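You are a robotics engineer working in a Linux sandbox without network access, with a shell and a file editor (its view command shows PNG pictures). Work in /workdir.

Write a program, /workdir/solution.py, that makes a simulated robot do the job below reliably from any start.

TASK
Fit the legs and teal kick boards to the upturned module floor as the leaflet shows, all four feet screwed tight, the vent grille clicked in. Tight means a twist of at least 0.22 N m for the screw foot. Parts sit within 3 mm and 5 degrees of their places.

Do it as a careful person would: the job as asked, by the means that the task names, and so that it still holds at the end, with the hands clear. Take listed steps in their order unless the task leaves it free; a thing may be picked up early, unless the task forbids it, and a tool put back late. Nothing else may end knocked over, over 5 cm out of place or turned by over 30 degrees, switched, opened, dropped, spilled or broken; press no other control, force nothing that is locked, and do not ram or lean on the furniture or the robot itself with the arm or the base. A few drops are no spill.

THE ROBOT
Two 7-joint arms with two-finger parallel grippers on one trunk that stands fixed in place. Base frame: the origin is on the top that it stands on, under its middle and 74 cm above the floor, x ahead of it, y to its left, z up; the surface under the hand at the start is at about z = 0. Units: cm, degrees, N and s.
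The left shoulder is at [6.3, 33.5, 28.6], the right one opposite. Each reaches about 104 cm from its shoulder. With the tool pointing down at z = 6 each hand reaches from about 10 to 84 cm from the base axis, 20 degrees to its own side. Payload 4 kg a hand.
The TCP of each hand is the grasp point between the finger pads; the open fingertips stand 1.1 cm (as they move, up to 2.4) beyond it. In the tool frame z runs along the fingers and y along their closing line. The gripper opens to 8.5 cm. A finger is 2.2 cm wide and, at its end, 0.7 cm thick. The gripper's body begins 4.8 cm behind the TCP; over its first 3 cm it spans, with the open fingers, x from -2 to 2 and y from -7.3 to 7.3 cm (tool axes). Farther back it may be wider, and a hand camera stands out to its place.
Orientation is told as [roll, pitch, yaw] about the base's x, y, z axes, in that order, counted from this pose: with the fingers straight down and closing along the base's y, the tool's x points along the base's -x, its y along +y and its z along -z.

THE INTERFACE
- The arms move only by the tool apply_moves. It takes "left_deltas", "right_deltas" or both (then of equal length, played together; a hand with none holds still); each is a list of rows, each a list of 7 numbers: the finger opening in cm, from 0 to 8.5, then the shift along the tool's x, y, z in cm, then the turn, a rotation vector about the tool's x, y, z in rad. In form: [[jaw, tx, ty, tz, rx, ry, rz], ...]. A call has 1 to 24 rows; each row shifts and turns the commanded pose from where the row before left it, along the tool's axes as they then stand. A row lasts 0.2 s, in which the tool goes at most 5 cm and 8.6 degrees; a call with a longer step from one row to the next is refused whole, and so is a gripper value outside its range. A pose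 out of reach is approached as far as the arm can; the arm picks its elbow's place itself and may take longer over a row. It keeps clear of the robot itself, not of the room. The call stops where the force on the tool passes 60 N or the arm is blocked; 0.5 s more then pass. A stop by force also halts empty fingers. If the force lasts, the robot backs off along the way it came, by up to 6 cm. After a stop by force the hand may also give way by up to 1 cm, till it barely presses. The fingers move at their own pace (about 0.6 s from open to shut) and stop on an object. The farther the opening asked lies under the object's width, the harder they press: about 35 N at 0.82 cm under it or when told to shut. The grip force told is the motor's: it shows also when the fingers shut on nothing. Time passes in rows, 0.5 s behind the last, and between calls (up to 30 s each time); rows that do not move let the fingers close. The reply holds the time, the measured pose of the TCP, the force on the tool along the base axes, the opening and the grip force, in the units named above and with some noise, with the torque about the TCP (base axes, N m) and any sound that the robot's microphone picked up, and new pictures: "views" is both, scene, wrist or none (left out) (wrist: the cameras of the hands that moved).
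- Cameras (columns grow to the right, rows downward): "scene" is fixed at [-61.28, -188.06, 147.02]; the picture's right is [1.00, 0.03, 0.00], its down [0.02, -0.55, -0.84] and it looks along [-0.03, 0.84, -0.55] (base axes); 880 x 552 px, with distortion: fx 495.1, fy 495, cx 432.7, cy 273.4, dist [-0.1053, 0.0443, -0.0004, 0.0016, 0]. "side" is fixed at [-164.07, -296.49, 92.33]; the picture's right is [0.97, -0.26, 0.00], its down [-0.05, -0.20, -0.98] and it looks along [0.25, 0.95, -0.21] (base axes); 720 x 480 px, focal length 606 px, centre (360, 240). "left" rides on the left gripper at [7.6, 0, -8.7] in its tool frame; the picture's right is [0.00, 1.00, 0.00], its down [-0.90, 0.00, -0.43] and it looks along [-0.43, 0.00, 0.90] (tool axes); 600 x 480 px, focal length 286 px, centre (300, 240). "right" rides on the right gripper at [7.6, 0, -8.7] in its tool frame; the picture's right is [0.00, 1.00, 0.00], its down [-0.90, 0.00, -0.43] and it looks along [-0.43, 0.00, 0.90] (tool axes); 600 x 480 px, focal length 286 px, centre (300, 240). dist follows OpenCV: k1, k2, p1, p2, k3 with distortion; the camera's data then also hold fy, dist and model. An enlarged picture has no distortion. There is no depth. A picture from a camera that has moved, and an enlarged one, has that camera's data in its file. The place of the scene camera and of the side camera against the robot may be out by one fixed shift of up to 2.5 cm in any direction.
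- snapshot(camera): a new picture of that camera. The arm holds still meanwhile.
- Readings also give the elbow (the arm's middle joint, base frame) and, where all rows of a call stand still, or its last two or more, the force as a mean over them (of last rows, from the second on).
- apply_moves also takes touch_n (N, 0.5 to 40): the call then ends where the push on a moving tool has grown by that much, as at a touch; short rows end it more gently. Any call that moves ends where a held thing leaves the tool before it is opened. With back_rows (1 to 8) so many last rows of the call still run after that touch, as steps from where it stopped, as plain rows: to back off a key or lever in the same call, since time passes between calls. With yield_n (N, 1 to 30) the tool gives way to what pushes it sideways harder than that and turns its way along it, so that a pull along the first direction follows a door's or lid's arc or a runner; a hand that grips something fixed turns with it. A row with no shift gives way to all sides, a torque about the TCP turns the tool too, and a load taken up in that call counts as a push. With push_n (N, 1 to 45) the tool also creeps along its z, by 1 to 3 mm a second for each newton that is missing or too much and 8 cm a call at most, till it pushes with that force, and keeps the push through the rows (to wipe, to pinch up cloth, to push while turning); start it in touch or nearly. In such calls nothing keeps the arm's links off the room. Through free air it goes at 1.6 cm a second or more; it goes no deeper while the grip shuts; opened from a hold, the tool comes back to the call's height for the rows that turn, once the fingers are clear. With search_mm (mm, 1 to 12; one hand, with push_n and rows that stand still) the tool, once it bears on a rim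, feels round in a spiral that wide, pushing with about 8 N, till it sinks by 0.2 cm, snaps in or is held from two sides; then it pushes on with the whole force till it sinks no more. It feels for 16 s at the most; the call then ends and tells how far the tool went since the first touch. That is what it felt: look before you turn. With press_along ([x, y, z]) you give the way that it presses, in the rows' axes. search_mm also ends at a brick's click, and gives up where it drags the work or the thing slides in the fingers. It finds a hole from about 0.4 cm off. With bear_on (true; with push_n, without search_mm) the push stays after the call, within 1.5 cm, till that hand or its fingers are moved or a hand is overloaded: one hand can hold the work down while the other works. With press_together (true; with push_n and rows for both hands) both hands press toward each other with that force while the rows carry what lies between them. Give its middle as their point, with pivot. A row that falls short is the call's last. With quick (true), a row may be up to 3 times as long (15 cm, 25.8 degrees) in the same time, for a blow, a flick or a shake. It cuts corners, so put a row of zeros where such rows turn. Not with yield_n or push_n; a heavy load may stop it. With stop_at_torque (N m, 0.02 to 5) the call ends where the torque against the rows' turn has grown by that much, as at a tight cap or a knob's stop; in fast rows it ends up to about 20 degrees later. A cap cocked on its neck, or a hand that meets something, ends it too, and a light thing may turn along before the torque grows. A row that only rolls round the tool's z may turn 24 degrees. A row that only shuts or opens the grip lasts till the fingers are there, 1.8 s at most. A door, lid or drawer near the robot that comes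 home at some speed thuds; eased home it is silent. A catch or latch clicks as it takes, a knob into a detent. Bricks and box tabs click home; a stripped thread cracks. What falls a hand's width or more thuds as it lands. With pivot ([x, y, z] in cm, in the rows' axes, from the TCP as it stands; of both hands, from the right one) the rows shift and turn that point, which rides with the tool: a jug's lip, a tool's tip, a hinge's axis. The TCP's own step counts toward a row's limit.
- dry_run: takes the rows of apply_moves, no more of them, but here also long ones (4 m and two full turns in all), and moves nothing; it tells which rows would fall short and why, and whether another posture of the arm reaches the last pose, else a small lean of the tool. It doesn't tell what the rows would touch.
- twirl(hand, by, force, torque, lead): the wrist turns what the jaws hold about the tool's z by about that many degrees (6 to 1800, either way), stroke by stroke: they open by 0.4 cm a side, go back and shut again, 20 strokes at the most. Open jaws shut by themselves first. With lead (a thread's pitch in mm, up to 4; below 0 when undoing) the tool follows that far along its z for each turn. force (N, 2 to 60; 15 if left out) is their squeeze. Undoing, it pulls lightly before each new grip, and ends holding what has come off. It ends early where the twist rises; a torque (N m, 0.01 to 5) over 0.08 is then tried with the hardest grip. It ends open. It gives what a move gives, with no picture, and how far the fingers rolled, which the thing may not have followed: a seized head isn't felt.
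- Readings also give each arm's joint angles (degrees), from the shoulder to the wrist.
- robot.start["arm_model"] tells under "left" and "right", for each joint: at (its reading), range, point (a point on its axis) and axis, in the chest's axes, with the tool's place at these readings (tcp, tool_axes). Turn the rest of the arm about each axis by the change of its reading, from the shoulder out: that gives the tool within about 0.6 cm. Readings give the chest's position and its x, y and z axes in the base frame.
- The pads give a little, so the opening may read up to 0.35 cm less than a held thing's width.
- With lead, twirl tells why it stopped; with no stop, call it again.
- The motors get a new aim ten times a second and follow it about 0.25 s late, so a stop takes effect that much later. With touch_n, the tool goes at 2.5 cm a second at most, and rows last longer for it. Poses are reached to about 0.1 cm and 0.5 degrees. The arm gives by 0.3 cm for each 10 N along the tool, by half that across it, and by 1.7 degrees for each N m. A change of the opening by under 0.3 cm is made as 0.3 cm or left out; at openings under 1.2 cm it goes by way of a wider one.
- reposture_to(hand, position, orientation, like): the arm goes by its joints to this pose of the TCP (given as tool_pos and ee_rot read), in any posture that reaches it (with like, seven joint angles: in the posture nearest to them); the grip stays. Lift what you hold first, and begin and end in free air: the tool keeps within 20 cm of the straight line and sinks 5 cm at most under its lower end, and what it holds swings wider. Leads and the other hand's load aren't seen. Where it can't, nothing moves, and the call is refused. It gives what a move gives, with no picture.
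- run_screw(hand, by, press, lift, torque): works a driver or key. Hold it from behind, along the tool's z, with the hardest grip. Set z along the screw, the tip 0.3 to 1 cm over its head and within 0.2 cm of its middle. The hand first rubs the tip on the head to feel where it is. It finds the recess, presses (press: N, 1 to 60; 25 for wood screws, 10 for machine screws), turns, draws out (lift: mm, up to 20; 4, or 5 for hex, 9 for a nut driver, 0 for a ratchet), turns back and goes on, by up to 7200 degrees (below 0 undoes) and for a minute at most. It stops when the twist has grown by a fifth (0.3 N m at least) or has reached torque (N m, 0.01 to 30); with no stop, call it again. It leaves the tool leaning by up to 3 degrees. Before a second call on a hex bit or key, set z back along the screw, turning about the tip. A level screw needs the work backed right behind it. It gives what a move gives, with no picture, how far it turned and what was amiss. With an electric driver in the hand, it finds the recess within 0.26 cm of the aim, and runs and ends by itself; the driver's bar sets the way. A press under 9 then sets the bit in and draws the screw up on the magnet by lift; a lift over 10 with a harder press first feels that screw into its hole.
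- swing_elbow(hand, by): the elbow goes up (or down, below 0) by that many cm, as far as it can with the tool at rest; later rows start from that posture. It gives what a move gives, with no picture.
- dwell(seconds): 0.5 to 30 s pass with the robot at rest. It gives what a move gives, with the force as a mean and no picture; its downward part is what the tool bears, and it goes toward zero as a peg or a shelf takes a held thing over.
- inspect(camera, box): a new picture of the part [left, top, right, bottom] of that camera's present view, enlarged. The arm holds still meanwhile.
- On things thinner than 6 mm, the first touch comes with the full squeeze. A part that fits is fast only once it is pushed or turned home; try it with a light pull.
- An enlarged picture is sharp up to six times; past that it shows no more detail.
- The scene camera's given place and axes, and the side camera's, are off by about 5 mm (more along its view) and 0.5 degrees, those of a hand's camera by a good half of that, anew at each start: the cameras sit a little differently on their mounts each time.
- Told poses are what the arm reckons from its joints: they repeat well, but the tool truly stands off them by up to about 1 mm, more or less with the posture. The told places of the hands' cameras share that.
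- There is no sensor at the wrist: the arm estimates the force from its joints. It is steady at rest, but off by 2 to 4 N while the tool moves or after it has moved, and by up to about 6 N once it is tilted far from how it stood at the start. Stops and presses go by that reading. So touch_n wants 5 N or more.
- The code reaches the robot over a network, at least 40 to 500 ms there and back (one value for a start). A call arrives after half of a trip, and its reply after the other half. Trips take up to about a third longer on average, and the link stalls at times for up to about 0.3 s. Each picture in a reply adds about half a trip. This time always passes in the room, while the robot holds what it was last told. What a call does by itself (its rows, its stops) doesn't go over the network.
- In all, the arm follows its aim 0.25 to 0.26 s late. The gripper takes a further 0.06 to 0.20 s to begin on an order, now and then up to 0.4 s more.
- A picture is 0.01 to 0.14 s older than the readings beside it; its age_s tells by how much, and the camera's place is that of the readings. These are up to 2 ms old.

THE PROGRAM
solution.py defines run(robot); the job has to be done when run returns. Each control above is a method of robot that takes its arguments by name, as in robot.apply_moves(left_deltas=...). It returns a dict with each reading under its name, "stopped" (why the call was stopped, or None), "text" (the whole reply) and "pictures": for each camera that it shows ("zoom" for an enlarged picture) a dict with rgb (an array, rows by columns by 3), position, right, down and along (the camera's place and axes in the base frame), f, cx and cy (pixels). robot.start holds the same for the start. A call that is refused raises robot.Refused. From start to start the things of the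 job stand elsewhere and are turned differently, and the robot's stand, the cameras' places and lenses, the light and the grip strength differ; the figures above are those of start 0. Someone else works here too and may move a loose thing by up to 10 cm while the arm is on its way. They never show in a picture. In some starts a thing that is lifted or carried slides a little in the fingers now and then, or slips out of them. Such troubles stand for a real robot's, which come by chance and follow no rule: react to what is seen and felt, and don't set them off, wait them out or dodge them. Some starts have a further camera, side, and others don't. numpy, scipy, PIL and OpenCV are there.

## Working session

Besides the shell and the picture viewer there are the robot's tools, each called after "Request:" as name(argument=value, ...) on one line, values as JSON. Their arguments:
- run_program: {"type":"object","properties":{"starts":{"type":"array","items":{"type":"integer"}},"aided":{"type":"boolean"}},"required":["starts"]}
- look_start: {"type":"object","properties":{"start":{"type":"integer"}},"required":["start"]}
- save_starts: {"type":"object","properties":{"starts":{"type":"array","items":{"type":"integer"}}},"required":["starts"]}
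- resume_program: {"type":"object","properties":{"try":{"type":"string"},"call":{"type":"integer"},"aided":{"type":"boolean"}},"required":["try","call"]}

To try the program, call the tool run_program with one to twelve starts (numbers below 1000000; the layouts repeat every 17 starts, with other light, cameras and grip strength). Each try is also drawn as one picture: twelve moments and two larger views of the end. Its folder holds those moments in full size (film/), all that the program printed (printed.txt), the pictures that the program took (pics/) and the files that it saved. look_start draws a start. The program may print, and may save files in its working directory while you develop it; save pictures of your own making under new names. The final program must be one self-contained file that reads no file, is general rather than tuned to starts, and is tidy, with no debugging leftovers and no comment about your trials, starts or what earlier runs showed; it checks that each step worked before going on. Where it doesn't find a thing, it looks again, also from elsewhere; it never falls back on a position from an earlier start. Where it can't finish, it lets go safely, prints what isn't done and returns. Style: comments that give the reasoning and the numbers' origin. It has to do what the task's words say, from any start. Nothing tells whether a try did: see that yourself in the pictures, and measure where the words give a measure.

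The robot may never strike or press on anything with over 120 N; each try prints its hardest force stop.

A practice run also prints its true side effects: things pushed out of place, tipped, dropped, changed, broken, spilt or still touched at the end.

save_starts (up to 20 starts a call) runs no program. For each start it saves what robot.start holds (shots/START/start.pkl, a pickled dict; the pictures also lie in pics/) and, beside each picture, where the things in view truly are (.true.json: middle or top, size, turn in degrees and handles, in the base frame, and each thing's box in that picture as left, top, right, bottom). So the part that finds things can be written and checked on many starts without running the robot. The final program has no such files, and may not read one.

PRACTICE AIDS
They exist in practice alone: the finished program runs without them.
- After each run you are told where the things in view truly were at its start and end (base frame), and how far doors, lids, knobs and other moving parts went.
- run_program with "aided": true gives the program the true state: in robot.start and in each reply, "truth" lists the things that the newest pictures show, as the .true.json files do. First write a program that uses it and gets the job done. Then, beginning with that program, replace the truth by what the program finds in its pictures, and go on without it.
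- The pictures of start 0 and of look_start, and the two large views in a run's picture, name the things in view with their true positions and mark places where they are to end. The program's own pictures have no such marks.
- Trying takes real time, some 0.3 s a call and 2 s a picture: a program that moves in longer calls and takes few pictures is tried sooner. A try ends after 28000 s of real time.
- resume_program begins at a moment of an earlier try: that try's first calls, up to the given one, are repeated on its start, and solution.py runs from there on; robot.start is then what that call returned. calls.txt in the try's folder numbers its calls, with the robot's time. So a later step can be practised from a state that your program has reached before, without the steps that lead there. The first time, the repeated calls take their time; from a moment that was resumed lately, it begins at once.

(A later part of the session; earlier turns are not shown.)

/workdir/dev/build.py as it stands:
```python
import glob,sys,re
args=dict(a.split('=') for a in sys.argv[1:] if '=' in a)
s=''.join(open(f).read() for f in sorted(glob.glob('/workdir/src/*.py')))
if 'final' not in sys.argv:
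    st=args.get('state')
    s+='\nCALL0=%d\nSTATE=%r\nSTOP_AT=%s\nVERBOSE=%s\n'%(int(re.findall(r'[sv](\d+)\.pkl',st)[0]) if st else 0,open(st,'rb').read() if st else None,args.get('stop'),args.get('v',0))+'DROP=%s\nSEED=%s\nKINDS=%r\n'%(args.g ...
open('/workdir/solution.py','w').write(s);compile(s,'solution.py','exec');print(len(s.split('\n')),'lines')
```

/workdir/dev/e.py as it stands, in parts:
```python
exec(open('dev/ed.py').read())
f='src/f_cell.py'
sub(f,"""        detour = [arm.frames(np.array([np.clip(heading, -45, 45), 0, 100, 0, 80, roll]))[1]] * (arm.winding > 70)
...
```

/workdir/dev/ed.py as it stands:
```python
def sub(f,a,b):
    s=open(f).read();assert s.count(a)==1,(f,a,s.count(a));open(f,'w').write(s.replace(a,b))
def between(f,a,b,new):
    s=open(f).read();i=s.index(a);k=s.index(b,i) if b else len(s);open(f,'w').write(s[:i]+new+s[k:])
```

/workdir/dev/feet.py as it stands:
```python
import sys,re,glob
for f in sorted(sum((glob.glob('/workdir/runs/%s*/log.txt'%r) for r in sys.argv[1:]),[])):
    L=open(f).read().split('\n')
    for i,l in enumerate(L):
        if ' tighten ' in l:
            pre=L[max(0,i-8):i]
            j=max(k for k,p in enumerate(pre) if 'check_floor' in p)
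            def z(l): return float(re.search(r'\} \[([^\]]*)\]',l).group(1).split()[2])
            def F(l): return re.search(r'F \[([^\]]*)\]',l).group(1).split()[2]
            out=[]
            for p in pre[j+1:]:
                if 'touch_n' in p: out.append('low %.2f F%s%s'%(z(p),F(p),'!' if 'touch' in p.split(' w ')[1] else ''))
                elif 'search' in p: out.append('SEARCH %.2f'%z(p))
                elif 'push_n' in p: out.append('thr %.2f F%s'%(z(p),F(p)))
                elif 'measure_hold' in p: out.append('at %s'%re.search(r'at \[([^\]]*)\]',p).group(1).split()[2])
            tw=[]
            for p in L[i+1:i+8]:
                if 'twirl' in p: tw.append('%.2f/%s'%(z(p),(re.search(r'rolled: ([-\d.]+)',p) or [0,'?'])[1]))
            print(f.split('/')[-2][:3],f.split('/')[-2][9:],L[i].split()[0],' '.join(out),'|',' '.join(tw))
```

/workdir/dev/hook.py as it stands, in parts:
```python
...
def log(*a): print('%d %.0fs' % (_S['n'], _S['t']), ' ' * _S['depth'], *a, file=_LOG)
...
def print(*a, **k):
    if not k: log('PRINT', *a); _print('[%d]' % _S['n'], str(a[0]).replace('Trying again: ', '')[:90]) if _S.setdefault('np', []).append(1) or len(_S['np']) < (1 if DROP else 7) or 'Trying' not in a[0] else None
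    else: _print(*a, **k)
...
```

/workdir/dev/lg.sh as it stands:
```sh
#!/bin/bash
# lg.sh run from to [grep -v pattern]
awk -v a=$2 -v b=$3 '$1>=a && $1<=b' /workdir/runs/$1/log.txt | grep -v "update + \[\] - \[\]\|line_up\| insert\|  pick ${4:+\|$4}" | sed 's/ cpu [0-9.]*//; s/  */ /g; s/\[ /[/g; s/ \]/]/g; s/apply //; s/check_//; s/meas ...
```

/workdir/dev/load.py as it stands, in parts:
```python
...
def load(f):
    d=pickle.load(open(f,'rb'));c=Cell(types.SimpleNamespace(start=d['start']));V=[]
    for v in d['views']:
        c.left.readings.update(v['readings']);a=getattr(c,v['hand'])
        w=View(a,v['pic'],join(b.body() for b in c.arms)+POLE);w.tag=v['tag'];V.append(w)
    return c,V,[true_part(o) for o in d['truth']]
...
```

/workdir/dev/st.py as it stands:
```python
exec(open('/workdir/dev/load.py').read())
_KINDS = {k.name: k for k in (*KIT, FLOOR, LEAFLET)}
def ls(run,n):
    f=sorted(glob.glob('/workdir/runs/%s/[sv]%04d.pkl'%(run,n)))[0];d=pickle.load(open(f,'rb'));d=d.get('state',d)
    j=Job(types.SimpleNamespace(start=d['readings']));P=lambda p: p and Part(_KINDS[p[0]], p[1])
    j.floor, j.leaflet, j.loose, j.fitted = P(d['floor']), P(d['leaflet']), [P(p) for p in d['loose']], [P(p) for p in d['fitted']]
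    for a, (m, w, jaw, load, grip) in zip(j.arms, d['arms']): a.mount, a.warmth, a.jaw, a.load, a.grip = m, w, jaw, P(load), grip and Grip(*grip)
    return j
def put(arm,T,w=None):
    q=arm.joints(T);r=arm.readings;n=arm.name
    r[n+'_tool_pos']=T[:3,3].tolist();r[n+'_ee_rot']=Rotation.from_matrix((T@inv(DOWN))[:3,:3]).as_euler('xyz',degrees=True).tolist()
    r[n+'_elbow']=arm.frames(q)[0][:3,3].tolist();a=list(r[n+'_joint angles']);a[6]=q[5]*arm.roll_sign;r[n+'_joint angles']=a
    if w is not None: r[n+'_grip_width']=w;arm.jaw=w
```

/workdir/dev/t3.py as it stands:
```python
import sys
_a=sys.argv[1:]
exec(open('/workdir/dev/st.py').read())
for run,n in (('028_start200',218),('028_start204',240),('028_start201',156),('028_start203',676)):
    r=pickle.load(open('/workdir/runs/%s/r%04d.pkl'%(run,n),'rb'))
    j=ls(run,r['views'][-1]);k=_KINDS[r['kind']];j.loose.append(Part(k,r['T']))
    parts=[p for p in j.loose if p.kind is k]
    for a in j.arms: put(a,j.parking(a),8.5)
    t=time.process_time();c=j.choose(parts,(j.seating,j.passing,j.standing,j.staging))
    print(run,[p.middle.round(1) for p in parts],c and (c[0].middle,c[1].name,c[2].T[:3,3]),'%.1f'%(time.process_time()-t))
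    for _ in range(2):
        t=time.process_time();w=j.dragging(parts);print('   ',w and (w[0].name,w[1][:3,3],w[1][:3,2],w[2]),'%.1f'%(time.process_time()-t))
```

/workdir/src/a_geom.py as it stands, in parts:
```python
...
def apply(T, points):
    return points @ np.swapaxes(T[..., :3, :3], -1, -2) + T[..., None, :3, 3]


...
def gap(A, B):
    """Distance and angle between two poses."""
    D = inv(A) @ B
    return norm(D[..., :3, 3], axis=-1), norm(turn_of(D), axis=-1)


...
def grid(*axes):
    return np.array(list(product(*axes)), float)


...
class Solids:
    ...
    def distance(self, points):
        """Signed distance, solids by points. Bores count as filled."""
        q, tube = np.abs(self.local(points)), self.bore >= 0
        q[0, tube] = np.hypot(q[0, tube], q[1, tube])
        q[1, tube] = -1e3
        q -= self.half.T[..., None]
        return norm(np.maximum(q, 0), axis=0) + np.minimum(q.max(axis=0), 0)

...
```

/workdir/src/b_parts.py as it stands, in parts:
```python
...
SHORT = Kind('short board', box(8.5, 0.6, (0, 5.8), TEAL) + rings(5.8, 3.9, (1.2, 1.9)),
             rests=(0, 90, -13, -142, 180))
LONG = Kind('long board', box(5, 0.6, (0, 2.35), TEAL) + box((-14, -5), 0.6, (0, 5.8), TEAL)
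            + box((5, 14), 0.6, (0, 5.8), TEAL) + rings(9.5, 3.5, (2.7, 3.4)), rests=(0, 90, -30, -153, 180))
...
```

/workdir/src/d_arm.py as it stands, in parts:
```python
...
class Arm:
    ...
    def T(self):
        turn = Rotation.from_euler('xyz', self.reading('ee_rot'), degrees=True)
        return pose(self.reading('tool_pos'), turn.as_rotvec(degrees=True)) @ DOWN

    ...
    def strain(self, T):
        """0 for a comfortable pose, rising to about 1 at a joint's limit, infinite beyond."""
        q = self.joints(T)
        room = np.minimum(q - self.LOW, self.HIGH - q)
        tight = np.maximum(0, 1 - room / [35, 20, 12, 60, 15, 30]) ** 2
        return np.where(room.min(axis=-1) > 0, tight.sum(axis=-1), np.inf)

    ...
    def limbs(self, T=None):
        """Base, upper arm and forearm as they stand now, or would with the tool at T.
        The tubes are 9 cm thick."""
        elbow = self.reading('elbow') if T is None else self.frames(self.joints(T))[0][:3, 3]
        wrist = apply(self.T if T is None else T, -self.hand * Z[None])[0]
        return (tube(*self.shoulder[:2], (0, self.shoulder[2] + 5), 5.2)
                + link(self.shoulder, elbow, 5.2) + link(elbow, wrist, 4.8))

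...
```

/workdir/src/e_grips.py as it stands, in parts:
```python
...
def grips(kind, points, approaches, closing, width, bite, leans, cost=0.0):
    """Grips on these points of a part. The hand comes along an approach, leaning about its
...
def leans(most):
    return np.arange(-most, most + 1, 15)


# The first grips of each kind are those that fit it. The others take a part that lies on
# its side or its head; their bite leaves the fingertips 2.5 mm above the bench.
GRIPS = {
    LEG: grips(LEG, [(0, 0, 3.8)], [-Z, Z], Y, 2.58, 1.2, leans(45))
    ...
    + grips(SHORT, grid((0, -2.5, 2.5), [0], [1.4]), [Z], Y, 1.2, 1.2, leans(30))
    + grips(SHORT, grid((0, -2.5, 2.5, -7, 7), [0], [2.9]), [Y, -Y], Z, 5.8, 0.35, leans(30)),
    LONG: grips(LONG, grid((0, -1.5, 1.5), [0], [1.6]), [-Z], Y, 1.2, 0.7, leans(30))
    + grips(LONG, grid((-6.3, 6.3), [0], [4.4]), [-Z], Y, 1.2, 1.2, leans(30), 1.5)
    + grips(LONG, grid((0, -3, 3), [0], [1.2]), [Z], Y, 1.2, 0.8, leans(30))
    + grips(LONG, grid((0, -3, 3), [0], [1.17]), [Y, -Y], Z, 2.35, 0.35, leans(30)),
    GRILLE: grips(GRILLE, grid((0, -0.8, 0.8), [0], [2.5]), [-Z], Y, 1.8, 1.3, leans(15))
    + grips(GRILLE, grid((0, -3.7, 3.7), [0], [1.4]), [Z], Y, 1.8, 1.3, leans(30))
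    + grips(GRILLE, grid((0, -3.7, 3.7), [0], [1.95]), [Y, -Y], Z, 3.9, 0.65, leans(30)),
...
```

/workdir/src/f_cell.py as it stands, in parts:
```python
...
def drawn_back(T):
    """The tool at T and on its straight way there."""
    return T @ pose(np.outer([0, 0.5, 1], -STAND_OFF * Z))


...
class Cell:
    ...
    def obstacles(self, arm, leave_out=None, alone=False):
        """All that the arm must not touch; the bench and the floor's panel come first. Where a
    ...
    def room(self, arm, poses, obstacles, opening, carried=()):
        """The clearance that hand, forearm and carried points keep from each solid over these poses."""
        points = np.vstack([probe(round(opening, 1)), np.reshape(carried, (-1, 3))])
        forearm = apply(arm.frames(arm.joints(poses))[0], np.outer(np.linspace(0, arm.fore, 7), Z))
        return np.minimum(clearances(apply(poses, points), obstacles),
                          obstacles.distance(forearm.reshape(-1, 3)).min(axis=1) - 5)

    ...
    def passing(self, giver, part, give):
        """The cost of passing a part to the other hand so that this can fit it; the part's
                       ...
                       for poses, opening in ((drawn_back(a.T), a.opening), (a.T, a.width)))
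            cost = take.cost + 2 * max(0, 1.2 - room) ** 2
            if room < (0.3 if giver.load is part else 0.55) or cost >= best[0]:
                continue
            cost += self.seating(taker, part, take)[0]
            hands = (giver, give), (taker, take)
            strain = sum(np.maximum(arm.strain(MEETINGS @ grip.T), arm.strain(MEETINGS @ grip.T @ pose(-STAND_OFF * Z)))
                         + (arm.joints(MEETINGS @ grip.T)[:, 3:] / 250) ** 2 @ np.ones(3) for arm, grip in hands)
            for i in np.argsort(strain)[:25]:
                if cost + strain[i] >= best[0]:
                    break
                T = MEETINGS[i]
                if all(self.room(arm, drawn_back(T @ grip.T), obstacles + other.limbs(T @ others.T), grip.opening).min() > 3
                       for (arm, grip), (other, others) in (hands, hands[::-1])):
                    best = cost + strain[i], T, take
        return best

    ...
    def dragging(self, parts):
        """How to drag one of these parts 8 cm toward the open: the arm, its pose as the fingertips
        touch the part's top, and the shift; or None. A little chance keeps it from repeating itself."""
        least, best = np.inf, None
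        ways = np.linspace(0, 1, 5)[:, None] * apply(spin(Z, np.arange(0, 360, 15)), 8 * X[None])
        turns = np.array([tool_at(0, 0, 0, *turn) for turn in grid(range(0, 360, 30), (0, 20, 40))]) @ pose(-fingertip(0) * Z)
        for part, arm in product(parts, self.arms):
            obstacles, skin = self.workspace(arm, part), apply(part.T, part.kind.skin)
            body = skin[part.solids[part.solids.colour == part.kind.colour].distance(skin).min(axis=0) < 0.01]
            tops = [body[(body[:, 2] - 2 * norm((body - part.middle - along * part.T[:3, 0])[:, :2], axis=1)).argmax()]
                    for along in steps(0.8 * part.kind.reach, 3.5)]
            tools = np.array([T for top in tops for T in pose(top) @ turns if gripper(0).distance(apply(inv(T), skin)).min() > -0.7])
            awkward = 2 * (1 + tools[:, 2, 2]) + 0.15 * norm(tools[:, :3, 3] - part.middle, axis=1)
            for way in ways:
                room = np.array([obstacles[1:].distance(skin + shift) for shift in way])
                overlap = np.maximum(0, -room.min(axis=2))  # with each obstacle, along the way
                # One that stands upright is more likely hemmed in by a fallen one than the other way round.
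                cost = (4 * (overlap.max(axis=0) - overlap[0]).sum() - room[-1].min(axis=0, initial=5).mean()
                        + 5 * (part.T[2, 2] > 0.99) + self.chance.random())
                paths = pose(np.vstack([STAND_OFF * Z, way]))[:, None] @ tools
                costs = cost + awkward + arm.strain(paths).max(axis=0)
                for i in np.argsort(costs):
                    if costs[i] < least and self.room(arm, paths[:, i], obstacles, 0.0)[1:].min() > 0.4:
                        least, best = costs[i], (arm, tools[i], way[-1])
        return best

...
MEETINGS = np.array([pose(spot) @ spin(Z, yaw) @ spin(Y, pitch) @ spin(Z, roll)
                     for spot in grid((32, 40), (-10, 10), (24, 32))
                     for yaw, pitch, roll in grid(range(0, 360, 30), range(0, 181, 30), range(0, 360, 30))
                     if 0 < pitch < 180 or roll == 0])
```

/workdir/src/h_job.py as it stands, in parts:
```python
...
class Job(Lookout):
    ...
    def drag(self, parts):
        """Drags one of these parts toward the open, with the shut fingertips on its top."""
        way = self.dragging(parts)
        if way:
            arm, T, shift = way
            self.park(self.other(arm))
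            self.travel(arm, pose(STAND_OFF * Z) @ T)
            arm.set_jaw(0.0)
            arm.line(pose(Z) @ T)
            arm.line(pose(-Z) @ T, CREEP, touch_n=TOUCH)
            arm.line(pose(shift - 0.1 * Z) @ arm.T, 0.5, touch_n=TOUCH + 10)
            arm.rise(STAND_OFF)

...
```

```bash
cd /workdir && W=170 dev/lg.sh 030_start204 240 400 "travel\|hold\|floor" | head -50; python dev/build.py state=runs/028_start201/v0156.pkl stop=4
```

```text
240 0s === fit_part short board
249 489s recognise short board [39.1 9.7 3.] 3 (array([40.85, 10.54, 1.77]), array([-0.02, 0.93, 0.38]))
249 489s choose None
249 489s drag 
249 489s dragging left [40.35 10.74 4.76] [0. 0. -1.] [-8. 0. 0.]
253 507s . l 8 {'touch_n': 8.0} [40.38 10.66 5.1] F [-0.7 1.7 2.8] w 0.0 stopped in row 5 (left hand): the force on the tool changed by as much as was asked; the commande
254 511s . l 17 {'touch_n': 18.0} [32.36 10.75 5.08] F [4.4 3.1 6.3] w 0.0 
255 512s PRINT Trying again: no hand can get at the short board.
262 527s recognise short board [40.8 10.5 1.8] 3 (array([36.34, 10.37, 1.85]), array([0. , 0.9 , 0.43]))
269 560s recognise short board [34.5 15.5 3.4] 3 (array([34.5 , 15.83, 3.46]), array([0. , -0.11, 0.99]))
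269 560s choose [34.5 15.83 3.46] left grip [0. 0. 5.65] [0. 0. -1.] q [-25. 27. 130. -17. 21. -9.]
272 575s confirm 0.95 [-0.03 0.03 0.]
274 578s . l 9 {'touch_n': 10.0} [34.47 16.17 6.13] F [-0.1 1.9 1.5] w 3.24 
287 598s . l 24 {'touch_n': 8.0} [32.39 -18.55 7.53] F [0.8 2.1 1.9] w 1.2 
288 598s . l 1 {'touch_n': 8.0} [32.49 -18.58 7.41] F [0. 1.8 2.5] w 1.2 
292 603s in_place short board True [0. 0. 0.01 0.95]
292 603s === fit_part short board
292 603s choose None
292 603s drag 
292 603s dragging right [36.84 10.63 4.82] [0. 0. -1.] [4. 6.93 0.]
297 619s . r 8 {'touch_n': 8.0} [36.89 10.72 5.14] F [1.9 -0.4 1.9] w 0.0 stopped in row 6 (right hand): the force on the tool changed by as much as was asked; the comman
298 623s . r 17 {'touch_n': 18.0} [40.95 17.46 4.93] F [-1.8 1.2 1.] w 0.0 
299 624s PRINT Trying again: no hand can get at the short board.
308 645s recognise short board [36.3 10.4 1.8] 3 (array([36.37, 10.45, 1.76]), array([0. , 0.9 , 0.43]))
308 645s choose None
308 645s drag 
308 645s dragging right [36.87 10.7 4.74] [0. 0. -1.] [5.66 5.66 0.]
314 671s . r 8 {'touch_n': 8.0} [36.85 10.77 5.08] F [0.1 0.3 1.6] w 0.0 stopped in row 7 (right hand): the force on the tool changed by as much as was asked; the command
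315 675s . r 17 {'touch_n': 18.0} [42.45 16.32 4.84] F [1. -0.4 0.2] w 0.0 
316 676s PRINT Trying again: no hand can get at the short board.
325 697s recognise short board [36.4 10.4 1.8] 3 (array([37.6 , 10.44, 1.78]), array([0. , 0.89, 0.45]))
325 697s choose None
325 697s drag 
325 697s dragging right [38.1 9.85 5.18] [0. 0. -1.] [5.66 5.66 0.]
330 719s . r 8 {'touch_n': 8.0} [38.18 9.97 5.43] F [-0.3 3. 2.4] w 0.0 stopped in row 7 (right hand): the force on the tool changed by as much as was asked; the commande
331 723s . r 17 {'touch_n': 18.0} [43.71 15.48 5.2] F [-0.3 0. 0.4] w 0.0 
332 724s PRINT Trying again: no hand can get at the short board.
341 745s recognise short board [37.6 10.4 1.8] 3 (array([39.7 , 10.43, 1.75]), array([-0.01, 0.92, 0.4]))
341 745s choose None
341 745s drag 
341 745s dragging left [39.2 10.66 4.73] [0. 0. -1.] [4. 6.93 0.]
345 764s . l 8 {'touch_n': 8.0} [39.23 10.68 5.09] F [0.1 1.2 3.2] w 0.0 stopped in row 6 (left hand): the force on the tool changed by as much as was asked; the commande
346 768s . l 17 {'touch_n': 18.0} [43.34 17.49 4.92] F [-1.2 0.9 0.9] w 0.0 
347 769s PRINT Trying again: no hand can get at the short board.
354 783s recognise short board [39.7 10.4 1.8] 3 (array([39.68, 10.44, 1.74]), array([-0.01, 0.92, 0.4]))
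354 783s choose None
354 783s drag 
354 783s dragging right [39.18 10.67 4.72] [0. 0. -1.] [4. 6.93 0.]
359 806s . r 8 {'touch_n': 8.0} [39.26 10.7 5.11] F [0.2 0.7 1.7] w 0.0 stopped in row 5 (right hand): the force on the tool changed by as much as was asked; the commande
360 810s . r 17 {'touch_n': 18.0} [43.26 17.66 5.1] F [-0.2 0.6 1.4] w 0.0 
1882 lines
```

Request:
resume_program(try="028_start201", call=156)

```text
start 201: the program ran to its end; ended at 730 s after 118 calls; force stops 0; side effects: none; picture: runs/031_start201/film.png
truly, at the start (base frame, cm): plinth leg middle [36.8, -27.5, 2.8], turned -82.0 degrees; plinth leg middle [39.9, -36.1, 2.8], turned 152.0 degrees; plinth leg middle [15.9, -27.2, 2.8], turned -13.0 degrees; plinth leg middle [8.0, -13.1, 2.8], turned -99.0 degrees; short kick board middle [34.5, 18.0, 3.4], turned 0.0 degrees; short kick board middle [34.5, 27.0, 3.4], turned 0.0 degrees; long kick board middle [35.5, 35.8, 3.4], turned 0.0 degrees; screw foot middle [28.7, -40.0, 1.1], turned -117.0 degrees; screw foot middle [44.6, -23.7, 1.1], turned 133.0 degrees; screw foot middle [18.7, -41.2, 1.1], turned -79.0 degrees; screw foot middle [28.3, -29.8, 1.1], turned -105.0 degrees; vent grille middle [33.7, -52.7, 0.9], turned -156.0 degrees; plinth leaflet middle [62.4, -9.0, 13.3], turned -90.0 degrees; module floor middle [32.5, -5.0, 4.3], turned -90.0 degrees
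truly, at the end (base frame, cm): plinth leg middle [26.7, 4.5, 4.6], turned -51.0 degrees; plinth leg middle [38.4, -14.5, 4.6], turned 169.0 degrees; plinth leg middle [26.8, -14.5, 4.6], turned 3.0 degrees; plinth leg middle [3.5, -7.1, 1.6], turned 121.0 degrees; short kick board middle [34.5, 18.0, 3.4], turned 0.0 degrees; short kick board middle [34.5, 27.0, 3.4], turned 0.0 degrees; long kick board middle [35.5, 35.8, 3.4], turned 0.0 degrees; screw foot middle [28.7, -40.0, 1.1], turned -117.0 degrees; screw foot middle [44.6, -23.7, 1.1], turned 133.0 degrees; screw foot middle [18.7, -41.2, 1.1], turned -79.0 degrees; screw foot middle [28.3, -29.8, 1.1], turned -105.0 degrees; vent grille middle [33.7, -52.7, 0.9], turned -156.0 degrees
[167] no hand can get at the leg.
[175] no hand can get at the leg.
[183] no hand can get at the leg.
[191] no hand can get at the leg.
[199] no hand can get at the leg.
[207] no hand can get at the leg.
[274] Not done: a leg could not be fitted; still to be fitted: 1 x leg, 2 x short board, 1 x lon
```

```bash
cd /workdir && W=170 dev/lg.sh 031_start201 156 400 "hold\|floor" | head -40
```

```text
156 0s === fit_part leg
157 346s travel r [32.56 -4.95 26.] [46. 13. 100. 0. 67. 92.] [48. 13. 2. 100. -1. 67. -91.]
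159 351s travel r [10.51 -8.37 13.22] [53. 24. 125. 26. 56. 27.] [42. 25. -13. 125. -21. 53. -33.]
160 352s recognise leg [4.1 -9.2 2.] 1 (array([3.33, -8.72, 1.67]), array([0. , 0.99, -0.16]))
160 352s choose None
160 352s drag 
160 352s dragging left [4.09 -10.39 4.32] [-0.3 0.17 -0.94] [6.93 -4. 0.]
161 361s travel r [28. -52.95 32.] [-42. -1. 105. 0. 76. 27.] [-12. -2. 29. 106. 1. 76. -28.]
162 366s travel l [4.09 -10.39 10.32] [-82. 39. 95. -18. 60. -41.] [67. 42. -23. 94. -2. 58. -55.]
165 372s . l 9 {'touch_n': 8.0} [4.12 -10.44 4.61] F [0.3 0.3 0.4] w 0.0 stopped in row 6 (left hand): the force on the tool changed by as much as was asked; the commande
166 376s . l 17 {'touch_n': 18.0} [11.02 -14.4 4.64] F [0.9 -1.9 1.7] w 0.0 
167 378s PRINT Trying again: no hand can get at the leg.
168 380s travel l [9.27 -11.32 12.89] [-71. 43. 85. -22. 74. -37.] [58. 46. -22. 84. -8. 71. -49.]
169 382s recognise leg [3.3 -8.7 1.7] 1 (array([3.21, -8.6 , 1.55]), array([-0.42, -0.89, -0.15]))
169 382s choose None
169 382s drag 
169 382s dragging left [4.66 -9.59 4.26] [-0.64 0. -0.77] [-4. -6.93 0.]
170 388s travel l [4.66 -9.59 10.26] [-66. 42. 102. -42. 61. -37.] [51. 45. -24. 102. -26. 53. -51.]
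173 393s . l 8 {'touch_n': 8.0} [4.6 -9.69 5.01] F [-2.1 -1.6 -1.] w 0.0 stopped in row 4 (left hand): the force on the tool changed by as much as was asked; the commande
174 397s . l 17 {'touch_n': 18.0} [0.75 -16.58 4.96] F [-1.2 -2.6 0.4] w 0.0 
175 398s PRINT Trying again: no hand can get at the leg.
176 400s travel l [6.45 -9.47 14.07] [-79. 31. 101. -17. 56. -54.] [68. 32. -16. 100. -7. 55. -63.]
177 402s recognise leg [3.2 -8.6 1.6] 1 (array([3.18, -8.41, 1.5]), array([-0.5 , 0.85, -0.15]))
177 402s choose None
177 402s drag 
177 402s dragging left [4.76 -9.21 4.72] [-0.34 0. -0.94] [-2.07 -7.73 0.]
178 408s travel l [4.76 -9.21 10.72] [-78. 33. 107. -26. 48. -59.] [67. 34. -16. 106. -15. 45. -69.]
181 413s . l 9 {'touch_n': 8.0} [4.73 -9.3 5.1] F [0.9 -0.8 -0.4] w 0.0 stopped in row 7 (left hand): the force on the tool changed by as much as was asked; the commanded
182 418s . l 17 {'touch_n': 18.0} [2.73 -16.85 4.92] F [-1. -1.3 -0.9] w 0.0 
183 419s PRINT Trying again: no hand can get at the leg.
184 421s travel l [6.34 -9.56 14.02] [-80. 32. 99. -16. 58. -51.] [70. 33. -15. 98. -6. 57. -59.]
185 423s recognise leg [3.2 -8.4 1.5] 1 (array([3.09, -8.14, 1.53]), array([0.91, -0.37, -0.15]))
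185 423s choose None
185 423s drag 
185 423s dragging left [4.4 -8.88 5.08] [-0.3 0.17 -0.94] [2.07 -7.73 0.]
186 427s travel l [4.4 -8.88 11.08] [-81. 37. 98. -18. 60. -40.] [69. 39. -18. 97. -6. 58. -51.]
189 433s . l 8 {'touch_n': 8.0} [4.46 -8.96 5.18] F [0.3 -1.4 -0.4] w 0.0 stopped in row 7 (left hand): the force on the tool changed by as much as was asked; the command
190 437s . l 17 {'touch_n': 18.0} [6.51 -16.59 5.16] F [0. -2.2 -0.5] w 0.0 
191 438s PRINT Trying again: no hand can get at the leg.
192 440s travel l [9.08 -10.62 12.75] [-71. 42. 88. -23. 72. -37.] [60. 44. -17. 87. -12. 70. -46.]
```

```bash
cd /workdir && python - <<'E'
exec(open('dev/ed.py').read())
f='src/f_cell.py'
sub(f,"""                overlap = np.maximum(0, -room.min(axis=2))  # with each obstacle, along the way
""","""                overlap = np.maximum(0, -room).sum(axis=(1, 2))
""")
sub(f,"""                cost = (4 * (overlap.max(axis=0) - overlap[0]).sum() - room[-1].min(axis=0, initial=5).mean()
                        + 5 * (part.T[2, 2] > 0.99) + self.chance.random())
""","""                cost = (0.5 * (overlap.max() - overlap[0]) - room[-1].min(axis=0, initial=5).mean()
                        + 5 * (part.T[2, 2] > 0.99) + self.chance.uniform(0, 2))
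""")
f='src/h_job.py'
sub(f,"shift - 0.1 * Z","shift - 0.25 * Z")
f='src/e_grips.py'
sub(f,"""grips(SHORT, grid((0, -2.5, 2.5, -7, 7), [0], [2.9]), [Y, -Y], Z, 5.8, 0.35, leans(30)),
""","""grips(SHORT, grid((0, -2.5, 2.5, -7, 7), [0], [2.9]), [Y, -Y], Z, 5.8, 0.35, leans(30))
    + grips(SHORT, grid((-5.8, 5.8), [3.9], [1.55]), [-Y], Z, 0.7, 2.0, leans(30), 2),
""")
sub(f,"""grips(LONG, grid((0, -3, 3), [0], [1.17]), [Y, -Y], Z, 2.35, 0.35, leans(30)),
""","""grips(LONG, grid((0, -3, 3), [0], [1.17]), [Y, -Y], Z, 2.35, 0.35, leans(30))
    + grips(LONG, grid((-9.5, 9.5), [3.5], [3.05]), [-Y], Z, 0.7, 2.0, leans(30), 2),
""")
sub(f,"""# its side or its head; their bite leaves the fingertips 2.5 mm above the bench.
""","""# its side or its head; their bite leaves the fingertips 2.5 mm above the bench. The boards'
# last ones are on a ring, for one that has fallen into a gap.
""")
E
python dev/t3.py; python dev/build.py state=runs/028_start204/v0240.pkl stop=6
```

```text
028_start200 [array([34.8, 52.1,  5.3]), array([34.5, 55.3,  3.5])] None 0.8
    ('left', array([34.31, 52.21,  8.36]), array([ 0.,  0., -1.]), array([-0., -8.,  0.])) 0.8
    ('left', array([34.31, 52.21,  8.36]), array([ 0.,  0., -1.]), array([-2.07, -7.73,  0.  ])) 0.7
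028_start204 [array([34.5, 15.5,  3.4]), array([40.8, 10.6,  1.8])] (array([40.82, 10.55,  1.78]), 'left', array([5.8 , 4.35, 1.55])) 1.4
    ('left', array([40.32, 10.75,  4.78]), array([ 0.,  0., -1.]), array([-8.,  0.,  0.])) 0.7
    ('right', array([40.32, 10.75,  4.78]), array([ 0.,  0., -1.]), array([-8.,  0.,  0.])) 0.7
028_start201 [array([ 3.3, -8.7,  1.7])] None 0.2
    ('left', array([  4.07, -10.38,   4.32]), array([-0.3 ,  0.17, -0.94]), array([ 5.66, -5.66,  0.  ])) 0.5
    ('left', array([  4.07, -10.38,   4.32]), array([-0.3 ,  0.17, -0.94]), array([8., 0., 0.])) 0.2
028_start203 [array([ 44.9, -12.5,   1.9])] None 0.5
    ('left', array([ 44.94, -14.  ,   5.62]), array([ 0.,  0., -1.]), array([ 4.  , -6.93,  0.  ])) 2.0
    ('left', array([ 44.94, -14.  ,   5.62]), array([ 0.,  0., -1.]), array([2.07, 7.73, 0.  ])) 2.0
1885 lines
```

Request:
resume_program(try="028_start204", call=240)

```text
start 204: the program ran to its end; ended at 630 s after 81 calls; force stops 0; side effects: none; picture: runs/032_start204/film.png
truly, at the start (base frame, cm): plinth leg middle [14.7, -36.0, 2.8], turned 165.0 degrees; plinth leg middle [14.7, -45.3, 2.8], turned -38.0 degrees; plinth leg middle [57.4, -43.3, 2.8], turned -99.0 degrees; plinth leg middle [32.2, -26.2, 2.8], turned -107.0 degrees; short kick board middle [34.5, 18.0, 3.4], turned 0.0 degrees; short kick board middle [34.5, 27.0, 3.4], turned 0.0 degrees; long kick board middle [35.5, 35.8, 3.4], turned 0.0 degrees; screw foot middle [35.3, -37.6, 1.1], turned 139.0 degrees; screw foot middle [23.7, -40.9, 1.1], turned -39.0 degrees; screw foot middle [47.3, -10.5, 1.1], turned -102.0 degrees; vent grille middle [44.4, -33.1, 0.9], turned 115.0 degrees; module floor middle [32.5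, -5.0, 4.3], turned -90.0 degrees; plinth leaflet middle [61.9, -8.2, 13.3], turned -90.0 degrees
truly, at the end (base frame, cm): plinth leg middle [26.7, -14.6, 4.6], turned 120.0 degrees; plinth leg middle [26.8, 4.4, 4.6], turned 68.0 degrees; plinth leg middle [38.3, 4.4, 4.6], turned -27.0 degrees; plinth leg middle [38.3, -14.6, 4.6], turned -92.0 degrees; short kick board middle [32.6, 5.9, 4.7], turned -180.0 degrees; short kick board middle [32.6, -16.1, 4.7], turned 0.0 degrees; long kick board middle [35.5, 35.8, 3.4], turned 0.0 degrees; screw foot middle [9.7, -23.7, 1.1], turned -124.0 degrees; screw foot middle [35.3, -37.6, 1.1], turned 139.0 degrees; screw foot middle [23.6, -40.9, 1.1], turned -39.0 degrees; screw foot middle [47.3, -10.5, 1.1], turned -102.0 degrees; vent grille middle [44.4, -33.1, 0.9], turned 115.0 degrees; module floor middle [32.5, -5.0, 4.3], turned -90.0 degrees; plinth leaflet middle [61.9, -8.2, 13.3], turned -90.0 degrees
[288] the short board is not where it was.
```

```bash
cd /workdir && W=170 dev/lg.sh 032_start204 240 400 "travel\|floor" | head -50;  python dev/build.py state=runs/028_start203/v0676.pkl
```

```text
240 0s === fit_part short board
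249 491s recognise short board [39.1 9.7 3.] 3 (array([40.84, 10.54, 1.76]), array([-0.02, 0.93, 0.38]))
249 491s choose [40.84 10.54 1.76] left grip [5.8 4.35 1.55] [0. -1. 0.] q [-11. 39. 113. -45. 32. 25.]
252 506s confirm 0.87 [-0.06 0.06 -0.]
254 510s . l 9 {'touch_n': 10.0} [46.48 13.86 5.17] F [-0.6 2.2 1.3] w 2.68 
257 512s hold m 0.56 d [-0.07 -0.12 0.02] [-0.25 0.59 -0.52] at [40.74 10.63 9.69]
257 512s pass_over left 
262 522s hold m 0.72 d [0.01 0.01 -0.07] [-0.29 -0.25 -0.01] at [39.96 7.52 33.55]
264 526s . r 9 {'touch_n': 10.0} [39.97 5.11 34.93] F [2.7 1.3 1.7] w 3.16 
269 531s hold m 0.77 d [0.01 -0.1 0.1] [0.95 0.61 -0.08] at [39.93 7.61 33.53]
272 537s hold m 0.88 d [-0.01 0.01 -0.03] [-0.13 0.13 0.12] at [32.49 -18.42 13.12]
275 540s hold m 0.88 d [-0.01 0.01 -0.02] [-0.07 -0.03 0.] at [32.5 -18.5 10.92]
279 549s . r 24 {'touch_n': 8.0} [32.47 -18.56 7.59] F [1.1 2.7 2.4] w 1.2 
280 549s . r 1 {'touch_n': 8.0} [32.58 -18.55 7.6] F [0.9 0.9 1.3] w 1.2 
281 550s hold m 0.80 d [0.01 -0.01 0.01] [-0.01 0.05 0.03] at [32.53 -18.49 4.78]
284 554s in_place short board True [0.03 -0.01 0.13 0.25]
284 554s === fit_part short board
284 554s choose [34.52 15.52 3.4] left grip [0. 0. 5.65] [0. 0. -1.] q [-31. 29. 126. 0. 25. -31.]
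288 562s confirm 0.34 [-0.07 0.72 -0.]
288 562s PRINT Trying again: the short board is not where it was.
297 582s recognise short board [35.3 16.1 3.] 3 (array([34.5 , 15.82, 3.45]), array([0. , -0.11, 0.99]))
297 582s choose [34.5 15.82 3.45] left grip [1.5 0. 5.65] [0. 0. -1.] q [-24. 28. 128. -16. 22. -9.]
300 598s confirm 0.94 [-0.04 0.02 0.]
302 602s . l 9 {'touch_n': 10.0} [35.96 16.13 6.24] F [-0.1 1.8 2.4] w 3.24 
305 605s hold m 0.91 d [-0. -0.05 -0.01] [0.05 -0.02 -0.01] at [34.48 15.91 11.56]
308 612s hold m 0.88 d [-0.01 -0.02 -0.05] [0.22 -0.16 -0.] at [32.54 8.25 13.24]
312 616s hold m 0.90 d [0.01 -0. -0.] [0.08 -0.04 0.03] at [32.43 8.25 10.97]
316 624s . l 24 {'touch_n': 8.0} [30.98 8.2 7.67] F [0.8 1.9 1.7] w 1.2 
317 625s . l 1 {'touch_n': 8.0} [31.06 8.27 7.55] F [0.2 2.3 6.9] w 1.2 
318 626s hold m 0.84 d [-0.02 0.02 0.01] [0.12 -0.08 -0.1] at [32.57 8.24 4.84]
321 630s in_place short board True [0.05 -0.08 0.14 1.87]
321 630s === fit_part long board
1885 lines
```

Request:
resume_program(try="028_start203", call=676)

```text
start 203: the program ran to its end; ended at 2447 s after 103 calls; force stops 0; side effects: none; picture: runs/033_start203/film.png
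truly, at the start (base frame, cm): plinth leg middle [11.3, -13.2, 2.8], turned -52.0 degrees; plinth leg middle [25.0, -24.5, 2.8], turned 114.0 degrees; plinth leg middle [48.9, -42.4, 2.8], turned 169.0 degrees; plinth leg middle [20.1, -32.0, 2.8], turned 103.0 degrees; short kick board middle [34.5, 18.0, 3.4], turned 0.0 degrees; short kick board middle [34.5, 27.0, 3.4], turned 0.0 degrees; long kick board middle [31.8, 47.1, 2.9], turned -24.0 degrees; screw foot middle [47.4, 2.3, 1.1], turned 146.0 degrees; screw foot middle [32.7, -39.3, 1.1], turned -18.0 degrees; screw foot middle [47.4, -10.8, 1.1], turned -134.0 degrees; screw foot middle [23.1, -43.8, 1.1], turned 8.0 degrees; vent grille middle [40.8, -37.1, 0.9], turned 71.0 degrees; plinth leaflet middle [62.4, -9.0, 13.3], turned -90.0 degrees; module floor middle [32.5, -5.0, 4.3], turned -90.0 degrees
truly, at the end (base frame, cm): plinth leg middle [26.6, 4.4, 4.6], turned -113.0 degrees; plinth leg middle [38.2, 4.4, 4.6], turned 108.0 degrees; plinth leg middle [38.4, -14.5, 4.6], turned -119.0 degrees; plinth leg middle [26.7, -14.6, 4.6], turned 148.0 degrees; short kick board middle [32.6, -16.0, 4.7], turned 0.0 degrees; short kick board middle [32.4, 5.8, 4.7], turned -180.0 degrees; long kick board middle [25.4, -5.2, 4.7], turned -90.0 degrees; screw foot middle [38.2, 4.5, 8.4], turned -162.0 degrees; screw foot middle [35.4, -14.7, 3.8], turned -102.0 degrees; screw foot middle [26.7, -14.5, 8.4], turned 156.0 degrees; screw foot middle [26.6, 4.5, 8.4], turned -89.0 degrees; vent grille middle [23.1, -5.2, 5.7], turned 90.0 degrees
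[691] no hand can get at the grille.
[710] no hand can get at the grille.
[729] no hand can get at the grille.
[779] Done: legs, kick boards, feet and grille are fitted.
```

```bash
cd /workdir && W=170 dev/lg.sh 033_start203 676 900 "travel\|floor" | head -40
```

```text
676 0s === fit_part grille
678 2154s update + [('grille', [45.2, -12.4, 0.9], 0.0)] - []
685 2170s recognise grille [45.2 -12.4 0.9] 3 (array([44.93, -12.47, 1.9]), array([0. , 0.8 , -0.59]))
685 2170s choose None
685 2170s drag 
685 2170s dragging right [44.94 -13.99 5.62] [0. 0. -1.] [2.07 7.73 0.]
689 2193s . r 9 {'touch_n': 8.0} [45.02 -14.03 5.3] F [0.7 -0.3 1.5] w 0.0 stopped in row 9 (right hand): the force on the tool changed by as much as was asked; the comma
690 2197s . r 17 {'touch_n': 18.0} [47.04 -6.41 5.07] F [-0.1 -0.8 -0.1] w 0.0 
691 2198s PRINT Trying again: no hand can get at the grille.
698 2212s recognise grille [44.9 -12.5 1.9] 3 (array([45.79, -12.07, 0.9]), array([0., 1., -0.]))
698 2212s turn_right_way_up grille
700 2230s confirm 0.94 [-0.02 -0.04 -0.]
702 2237s . r swing 0 {'by': 20} [40.73 -13.14 12.44] F [0.6 0.5 -0.2] w 8.51 
703 2238s confirm 0.88 [0.04 0.05 -0.]
703 2238s choose None
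703 2238s drag 
703 2238s dragging left [46.08 -13.53 4.23] [0. 0. -1.] [2.07 7.73 0.]
708 2257s . l 9 {'touch_n': 8.0} [46.14 -13.62 4.16] F [0.1 1.6 2.6] w 0.0 stopped in row 9 (left hand): the force on the tool changed by as much as was asked; the comman
709 2261s . l 17 {'touch_n': 18.0} [48.2 -5.99 4.15] F [-0.8 -2.9 4.2] w 0.0 
710 2262s PRINT Trying again: no hand can get at the grille.
718 2283s recognise grille [45.8 -12.1 0.9] 3 (array([47.75, -5.46, 0.9]), array([0., 1., -0.]))
718 2283s turn_right_way_up grille
721 2305s . l swing 0 {'by': 20} [42.85 -5.05 12.33] F [0.3 0.9 0.] w 0.0 
722 2306s confirm 0.95 [0.07 0.05 -0.]
722 2306s choose None
722 2306s drag 
722 2306s dragging right [48.13 -6.88 4.23] [0. 0. -1.] [-0. -8. 0.]
727 2324s . r 9 {'touch_n': 8.0} [48.2 -6.81 4.17] F [0.5 -0.1 2.1] w 0.0 stopped in row 8 (right hand): the force on the tool changed by as much as was asked; the comman
728 2328s . r 17 {'touch_n': 18.0} [48.2 -14.82 4.16] F [0.5 3.4 4.4] w 0.0 
729 2329s PRINT Trying again: no hand can get at the grille.
736 2346s recognise grille [47.8 -5.4 0.9] 3 (array([47.83, -12.83, 0.9]), array([-0., 1., -0.]))
736 2346s turn_right_way_up grille
739 2370s confirm 0.94 [0.02 0.02 -0.]
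739 2370s choose [47.86 -12.8 0.9] right grip [4.19 1.82 1.95] [-0.26 -0.97 0.] q [39. 48. 93. -18. 48. 131.]
743 2384s . r swing 0 {'by': 20} [46.8 -7.22 8.57] F [0.4 0.8 -0.3] w 5.93 
744 2385s confirm 1.00 [-0.04 -0.03 -0.]
746 2388s . r 9 {'touch_n': 10.0} [46.93 -8.76 2.66] F [0.5 0.9 2.] w 5.93 
749 2392s hold m 0.92 d [0.04 0.01 -0.03] [0.07 -0.09 -0.41] at [47.7 -12.86 8.9]
749 2392s pass_over right 
754 2402s hold m 0.86 d [0.02 -0.02 -0.04] [0. -0.27 0.17] at [39.93 -8.33 32.98]
```

```bash
cd /workdir && python - <<'E'
exec(open('dev/ed.py').read())
f='src/f_cell.py'
sub(f,"- room[-1].min(axis=0, initial=5).mean()","- room[-1].min(axis=0, initial=9).mean()")
sub(f,"""            for i in np.argsort(strain)[:25]:
                if cost + strain[i] >= best[0]:
                    break
                T = MEETINGS[i]
                if all(self.room(arm, drawn_back(T @ grip.T), obstacles + other.limbs(T @ others.T), grip.opening).min() > 3
                       for (arm, grip), (other, others) in (hands, hands[::-1])):
""","""            strain += 0.05 * (MEETINGS[:, 2, 3] - 21)  # the lower, the less far it could fall
            for i in np.argsort(strain)[:40]:
                if cost + strain[i] >= best[0]:
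                    break
                T = MEETINGS[i]
                if obstacles.distance(apply(T, part.kind.skin)).min() > 4 and all(
                        self.room(arm, drawn_back(T @ grip.T), obstacles + other.limbs(T @ others.T), grip.opening).min() > 3
                        for (arm, grip), (other, others) in (hands, hands[::-1])):
""")
sub(f,"(24, 32))","(21, 27, 33))")
E
cat > dev/t4.py <<'E'
import sys,re
_a=sys.argv[1:]
exec(open('/workdir/dev/st.py').read())
# replay the hand-over plans of earlier runs
for f in sorted(sum((glob.glob('/workdir/runs/%s*/log.txt'%r) for r in _a),[])):
    run=f.split('/')[-2]
    for l in open(f):
        if ' pass_over ' in l:
            n=int(l.split()[0])
            try: j=ls(run,n)
            except Exception: continue
            a=next(a for a in j.arms if a.load);t=time.process_time();c,m,g=j.passing(a,a.load,a.grip)
            print(run,n,a.load.kind.name,a.name,'%.2f'%c,None if m is None else m[:3,3],'%.1fs'%(time.process_time()-t))
E
python dev/t4.py 023 028
```

```text
023_start13 377 grille left 0.56 [32. 10. 21.] 0.7s
023_start2 373 grille left 1.05 [40. 10. 21.] 0.5s
023_start7 360 grille left 0.73 [40. 10. 21.] 0.8s
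023_start8 369 grille right 0.62 [32. 10. 21.] 0.7s
028_start202 466 grille right 0.57 [ 32. -10.  21.] 0.6s
028_start203 193 leg left 2.34 [40. 10. 21.] 1.1s
028_start203 215 leg right 2.35 [ 40. -10.  21.] 1.1s
028_start203 309 short board right 0.28 [40. 10. 21.] 0.2s
028_start203 366 long board left 0.35 [ 40. -10.  21.] 0.3s
028_start203 540 foot right 1.19 [40. 10. 21.] 0.9s
028_start203 665 grille right 0.57 [ 32. -10.  21.] 0.6s
028_start204 172 leg right 2.35 [ 40. -10.  21.] 1.0s
028_start204 190 leg left 2.34 [40. 10. 21.] 1.1s
028_start205 159 leg right 2.34 [ 40. -10.  21.] 1.5s
028_start205 347 long board left 0.39 [32. 10. 21.] 0.2s
028_start205 435 foot right 0.71 [40. 10. 21.] 0.5s
028_start205 461 foot left 0.61 [ 40. -10.  21.] 0.4s
028_start205 595 foot left 1.16 [40. 10. 21.] 0.6s
028_start205 667 grille left 0.88 [ 40. -10.  21.] 1.0s
```

```bash
cd /workdir && python dev/build.py state=runs/028_start203/v0486.pkl
```

```text
1887 lines
```

Request:
resume_program(try="028_start203", call=486)

```text
start 203: the program ran to its end; ended at 2163 s after 192 calls; force stops 0; side effects: none; picture: runs/034_start203/film.png
truly, at the start (base frame, cm): plinth leg middle [11.3, -13.2, 2.8], turned -52.0 degrees; plinth leg middle [25.0, -24.5, 2.8], turned 114.0 degrees; plinth leg middle [48.9, -42.4, 2.8], turned 169.0 degrees; plinth leg middle [20.1, -32.0, 2.8], turned 103.0 degrees; short kick board middle [34.5, 18.0, 3.4], turned 0.0 degrees; short kick board middle [34.5, 27.0, 3.4], turned 0.0 degrees; long kick board middle [31.8, 47.1, 2.9], turned -24.0 degrees; screw foot middle [47.4, 2.3, 1.1], turned 146.0 degrees; screw foot middle [32.7, -39.3, 1.1], turned -18.0 degrees; screw foot middle [47.4, -10.8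, 1.1], turned -134.0 degrees; screw foot middle [23.1, -43.8, 1.1], turned 8.0 degrees; vent grille middle [40.8, -37.1, 0.9], turned 71.0 degrees; plinth leaflet middle [62.4, -9.0, 13.3], turned -90.0 degrees; module floor middle [32.5, -5.0, 4.3], turned -90.0 degrees
truly, at the end (base frame, cm): plinth leg middle [26.6, 4.4, 4.6], turned -113.0 degrees; plinth leg middle [38.2, 4.4, 4.6], turned 108.0 degrees; plinth leg middle [38.2, -14.6, 4.6], turned -121.0 degrees; plinth leg middle [26.6, -14.5, 4.6], turned 148.0 degrees; short kick board middle [32.4, -16.0, 4.7], turned 0.0 degrees; short kick board middle [32.4, 5.8, 4.7], turned 180.0 degrees; long kick board middle [25.4, -5.1, 4.7], turned -90.0 degrees; screw foot middle [38.2, 4.5, 8.4], turned -162.0 degrees; screw foot middle [38.2, -14.5, 8.4], turned 8.0 degrees; screw foot middle [26.6, 4.5, 8.4], turned 32.0 degrees; screw foot middle [26.6, -14.5, 8.4], turned 77.0 degrees; vent grille middle [23.2, -5.1, 5.7], turned 90.0 degrees
[533] the foot is not where it was.
[607] the foot has slid in the fingers.
[609] the foot has slid in the fingers.
[678] Done: legs, kick boards, feet and grille are fitted.
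```

```bash
cd /workdir && python dev/feet.py 034; grep -h search_mm runs/034_start203/log.txt | cut -c1-330
```

```text
034 203 501 low 11.53 F5.5 SEARCH 11.16 low 11.27 F-1.4 at 9.18 thr 11.10 F3.3 | 10.74/790.0 10.48/720.0 10.37/501.0 10.37/1.0
034 203 566 low 11.07 F0.4 SEARCH 11.04 low 11.05 F1.5 at 9.14 thr 10.96 F4.2 | 10.59/830.0 10.42/720.0 10.20/449.0 10.17/1.0
034 203 622 low 11.32 F4.6 SEARCH 10.96 low 11.08 F0.5 at 9.12 thr 10.89 F4.4 | 10.55/820.0 10.36/720.0 10.20/489.0 10.09/1.0
497 1231s   . r apply 2 {'push_n': 8.0, 'search_mm': 3} [ 38.19 -14.51  11.16] F [ 0.3 -1.1  0.1] w 4.2 stopped in row 2 (right hand): it sank and bears again, or is held from two sides; the commanded pose is now t the right tool went since the first touch: [-0.15, -0.01, -0.36]
562 1567s   . l apply 2 {'push_n': 8.0, 'search_mm': 3} [26.64  4.56 11.04] F [0.9 2.1 9.1] w 3.95  the left tool went since the first touch: [-0.02, 0.07, -0.03]
618 1862s   . l apply 2 {'push_n': 8.0, 'search_mm': 3} [ 26.68 -14.54  10.96] F [0.4 0.8 1.2] w 4.24 stopped in row 2 (left hand): it sank and bears again, or is held from two sides; the commanded pose is now th the left tool went since the first touch: [-0.09, 0.04, -0.37]
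```

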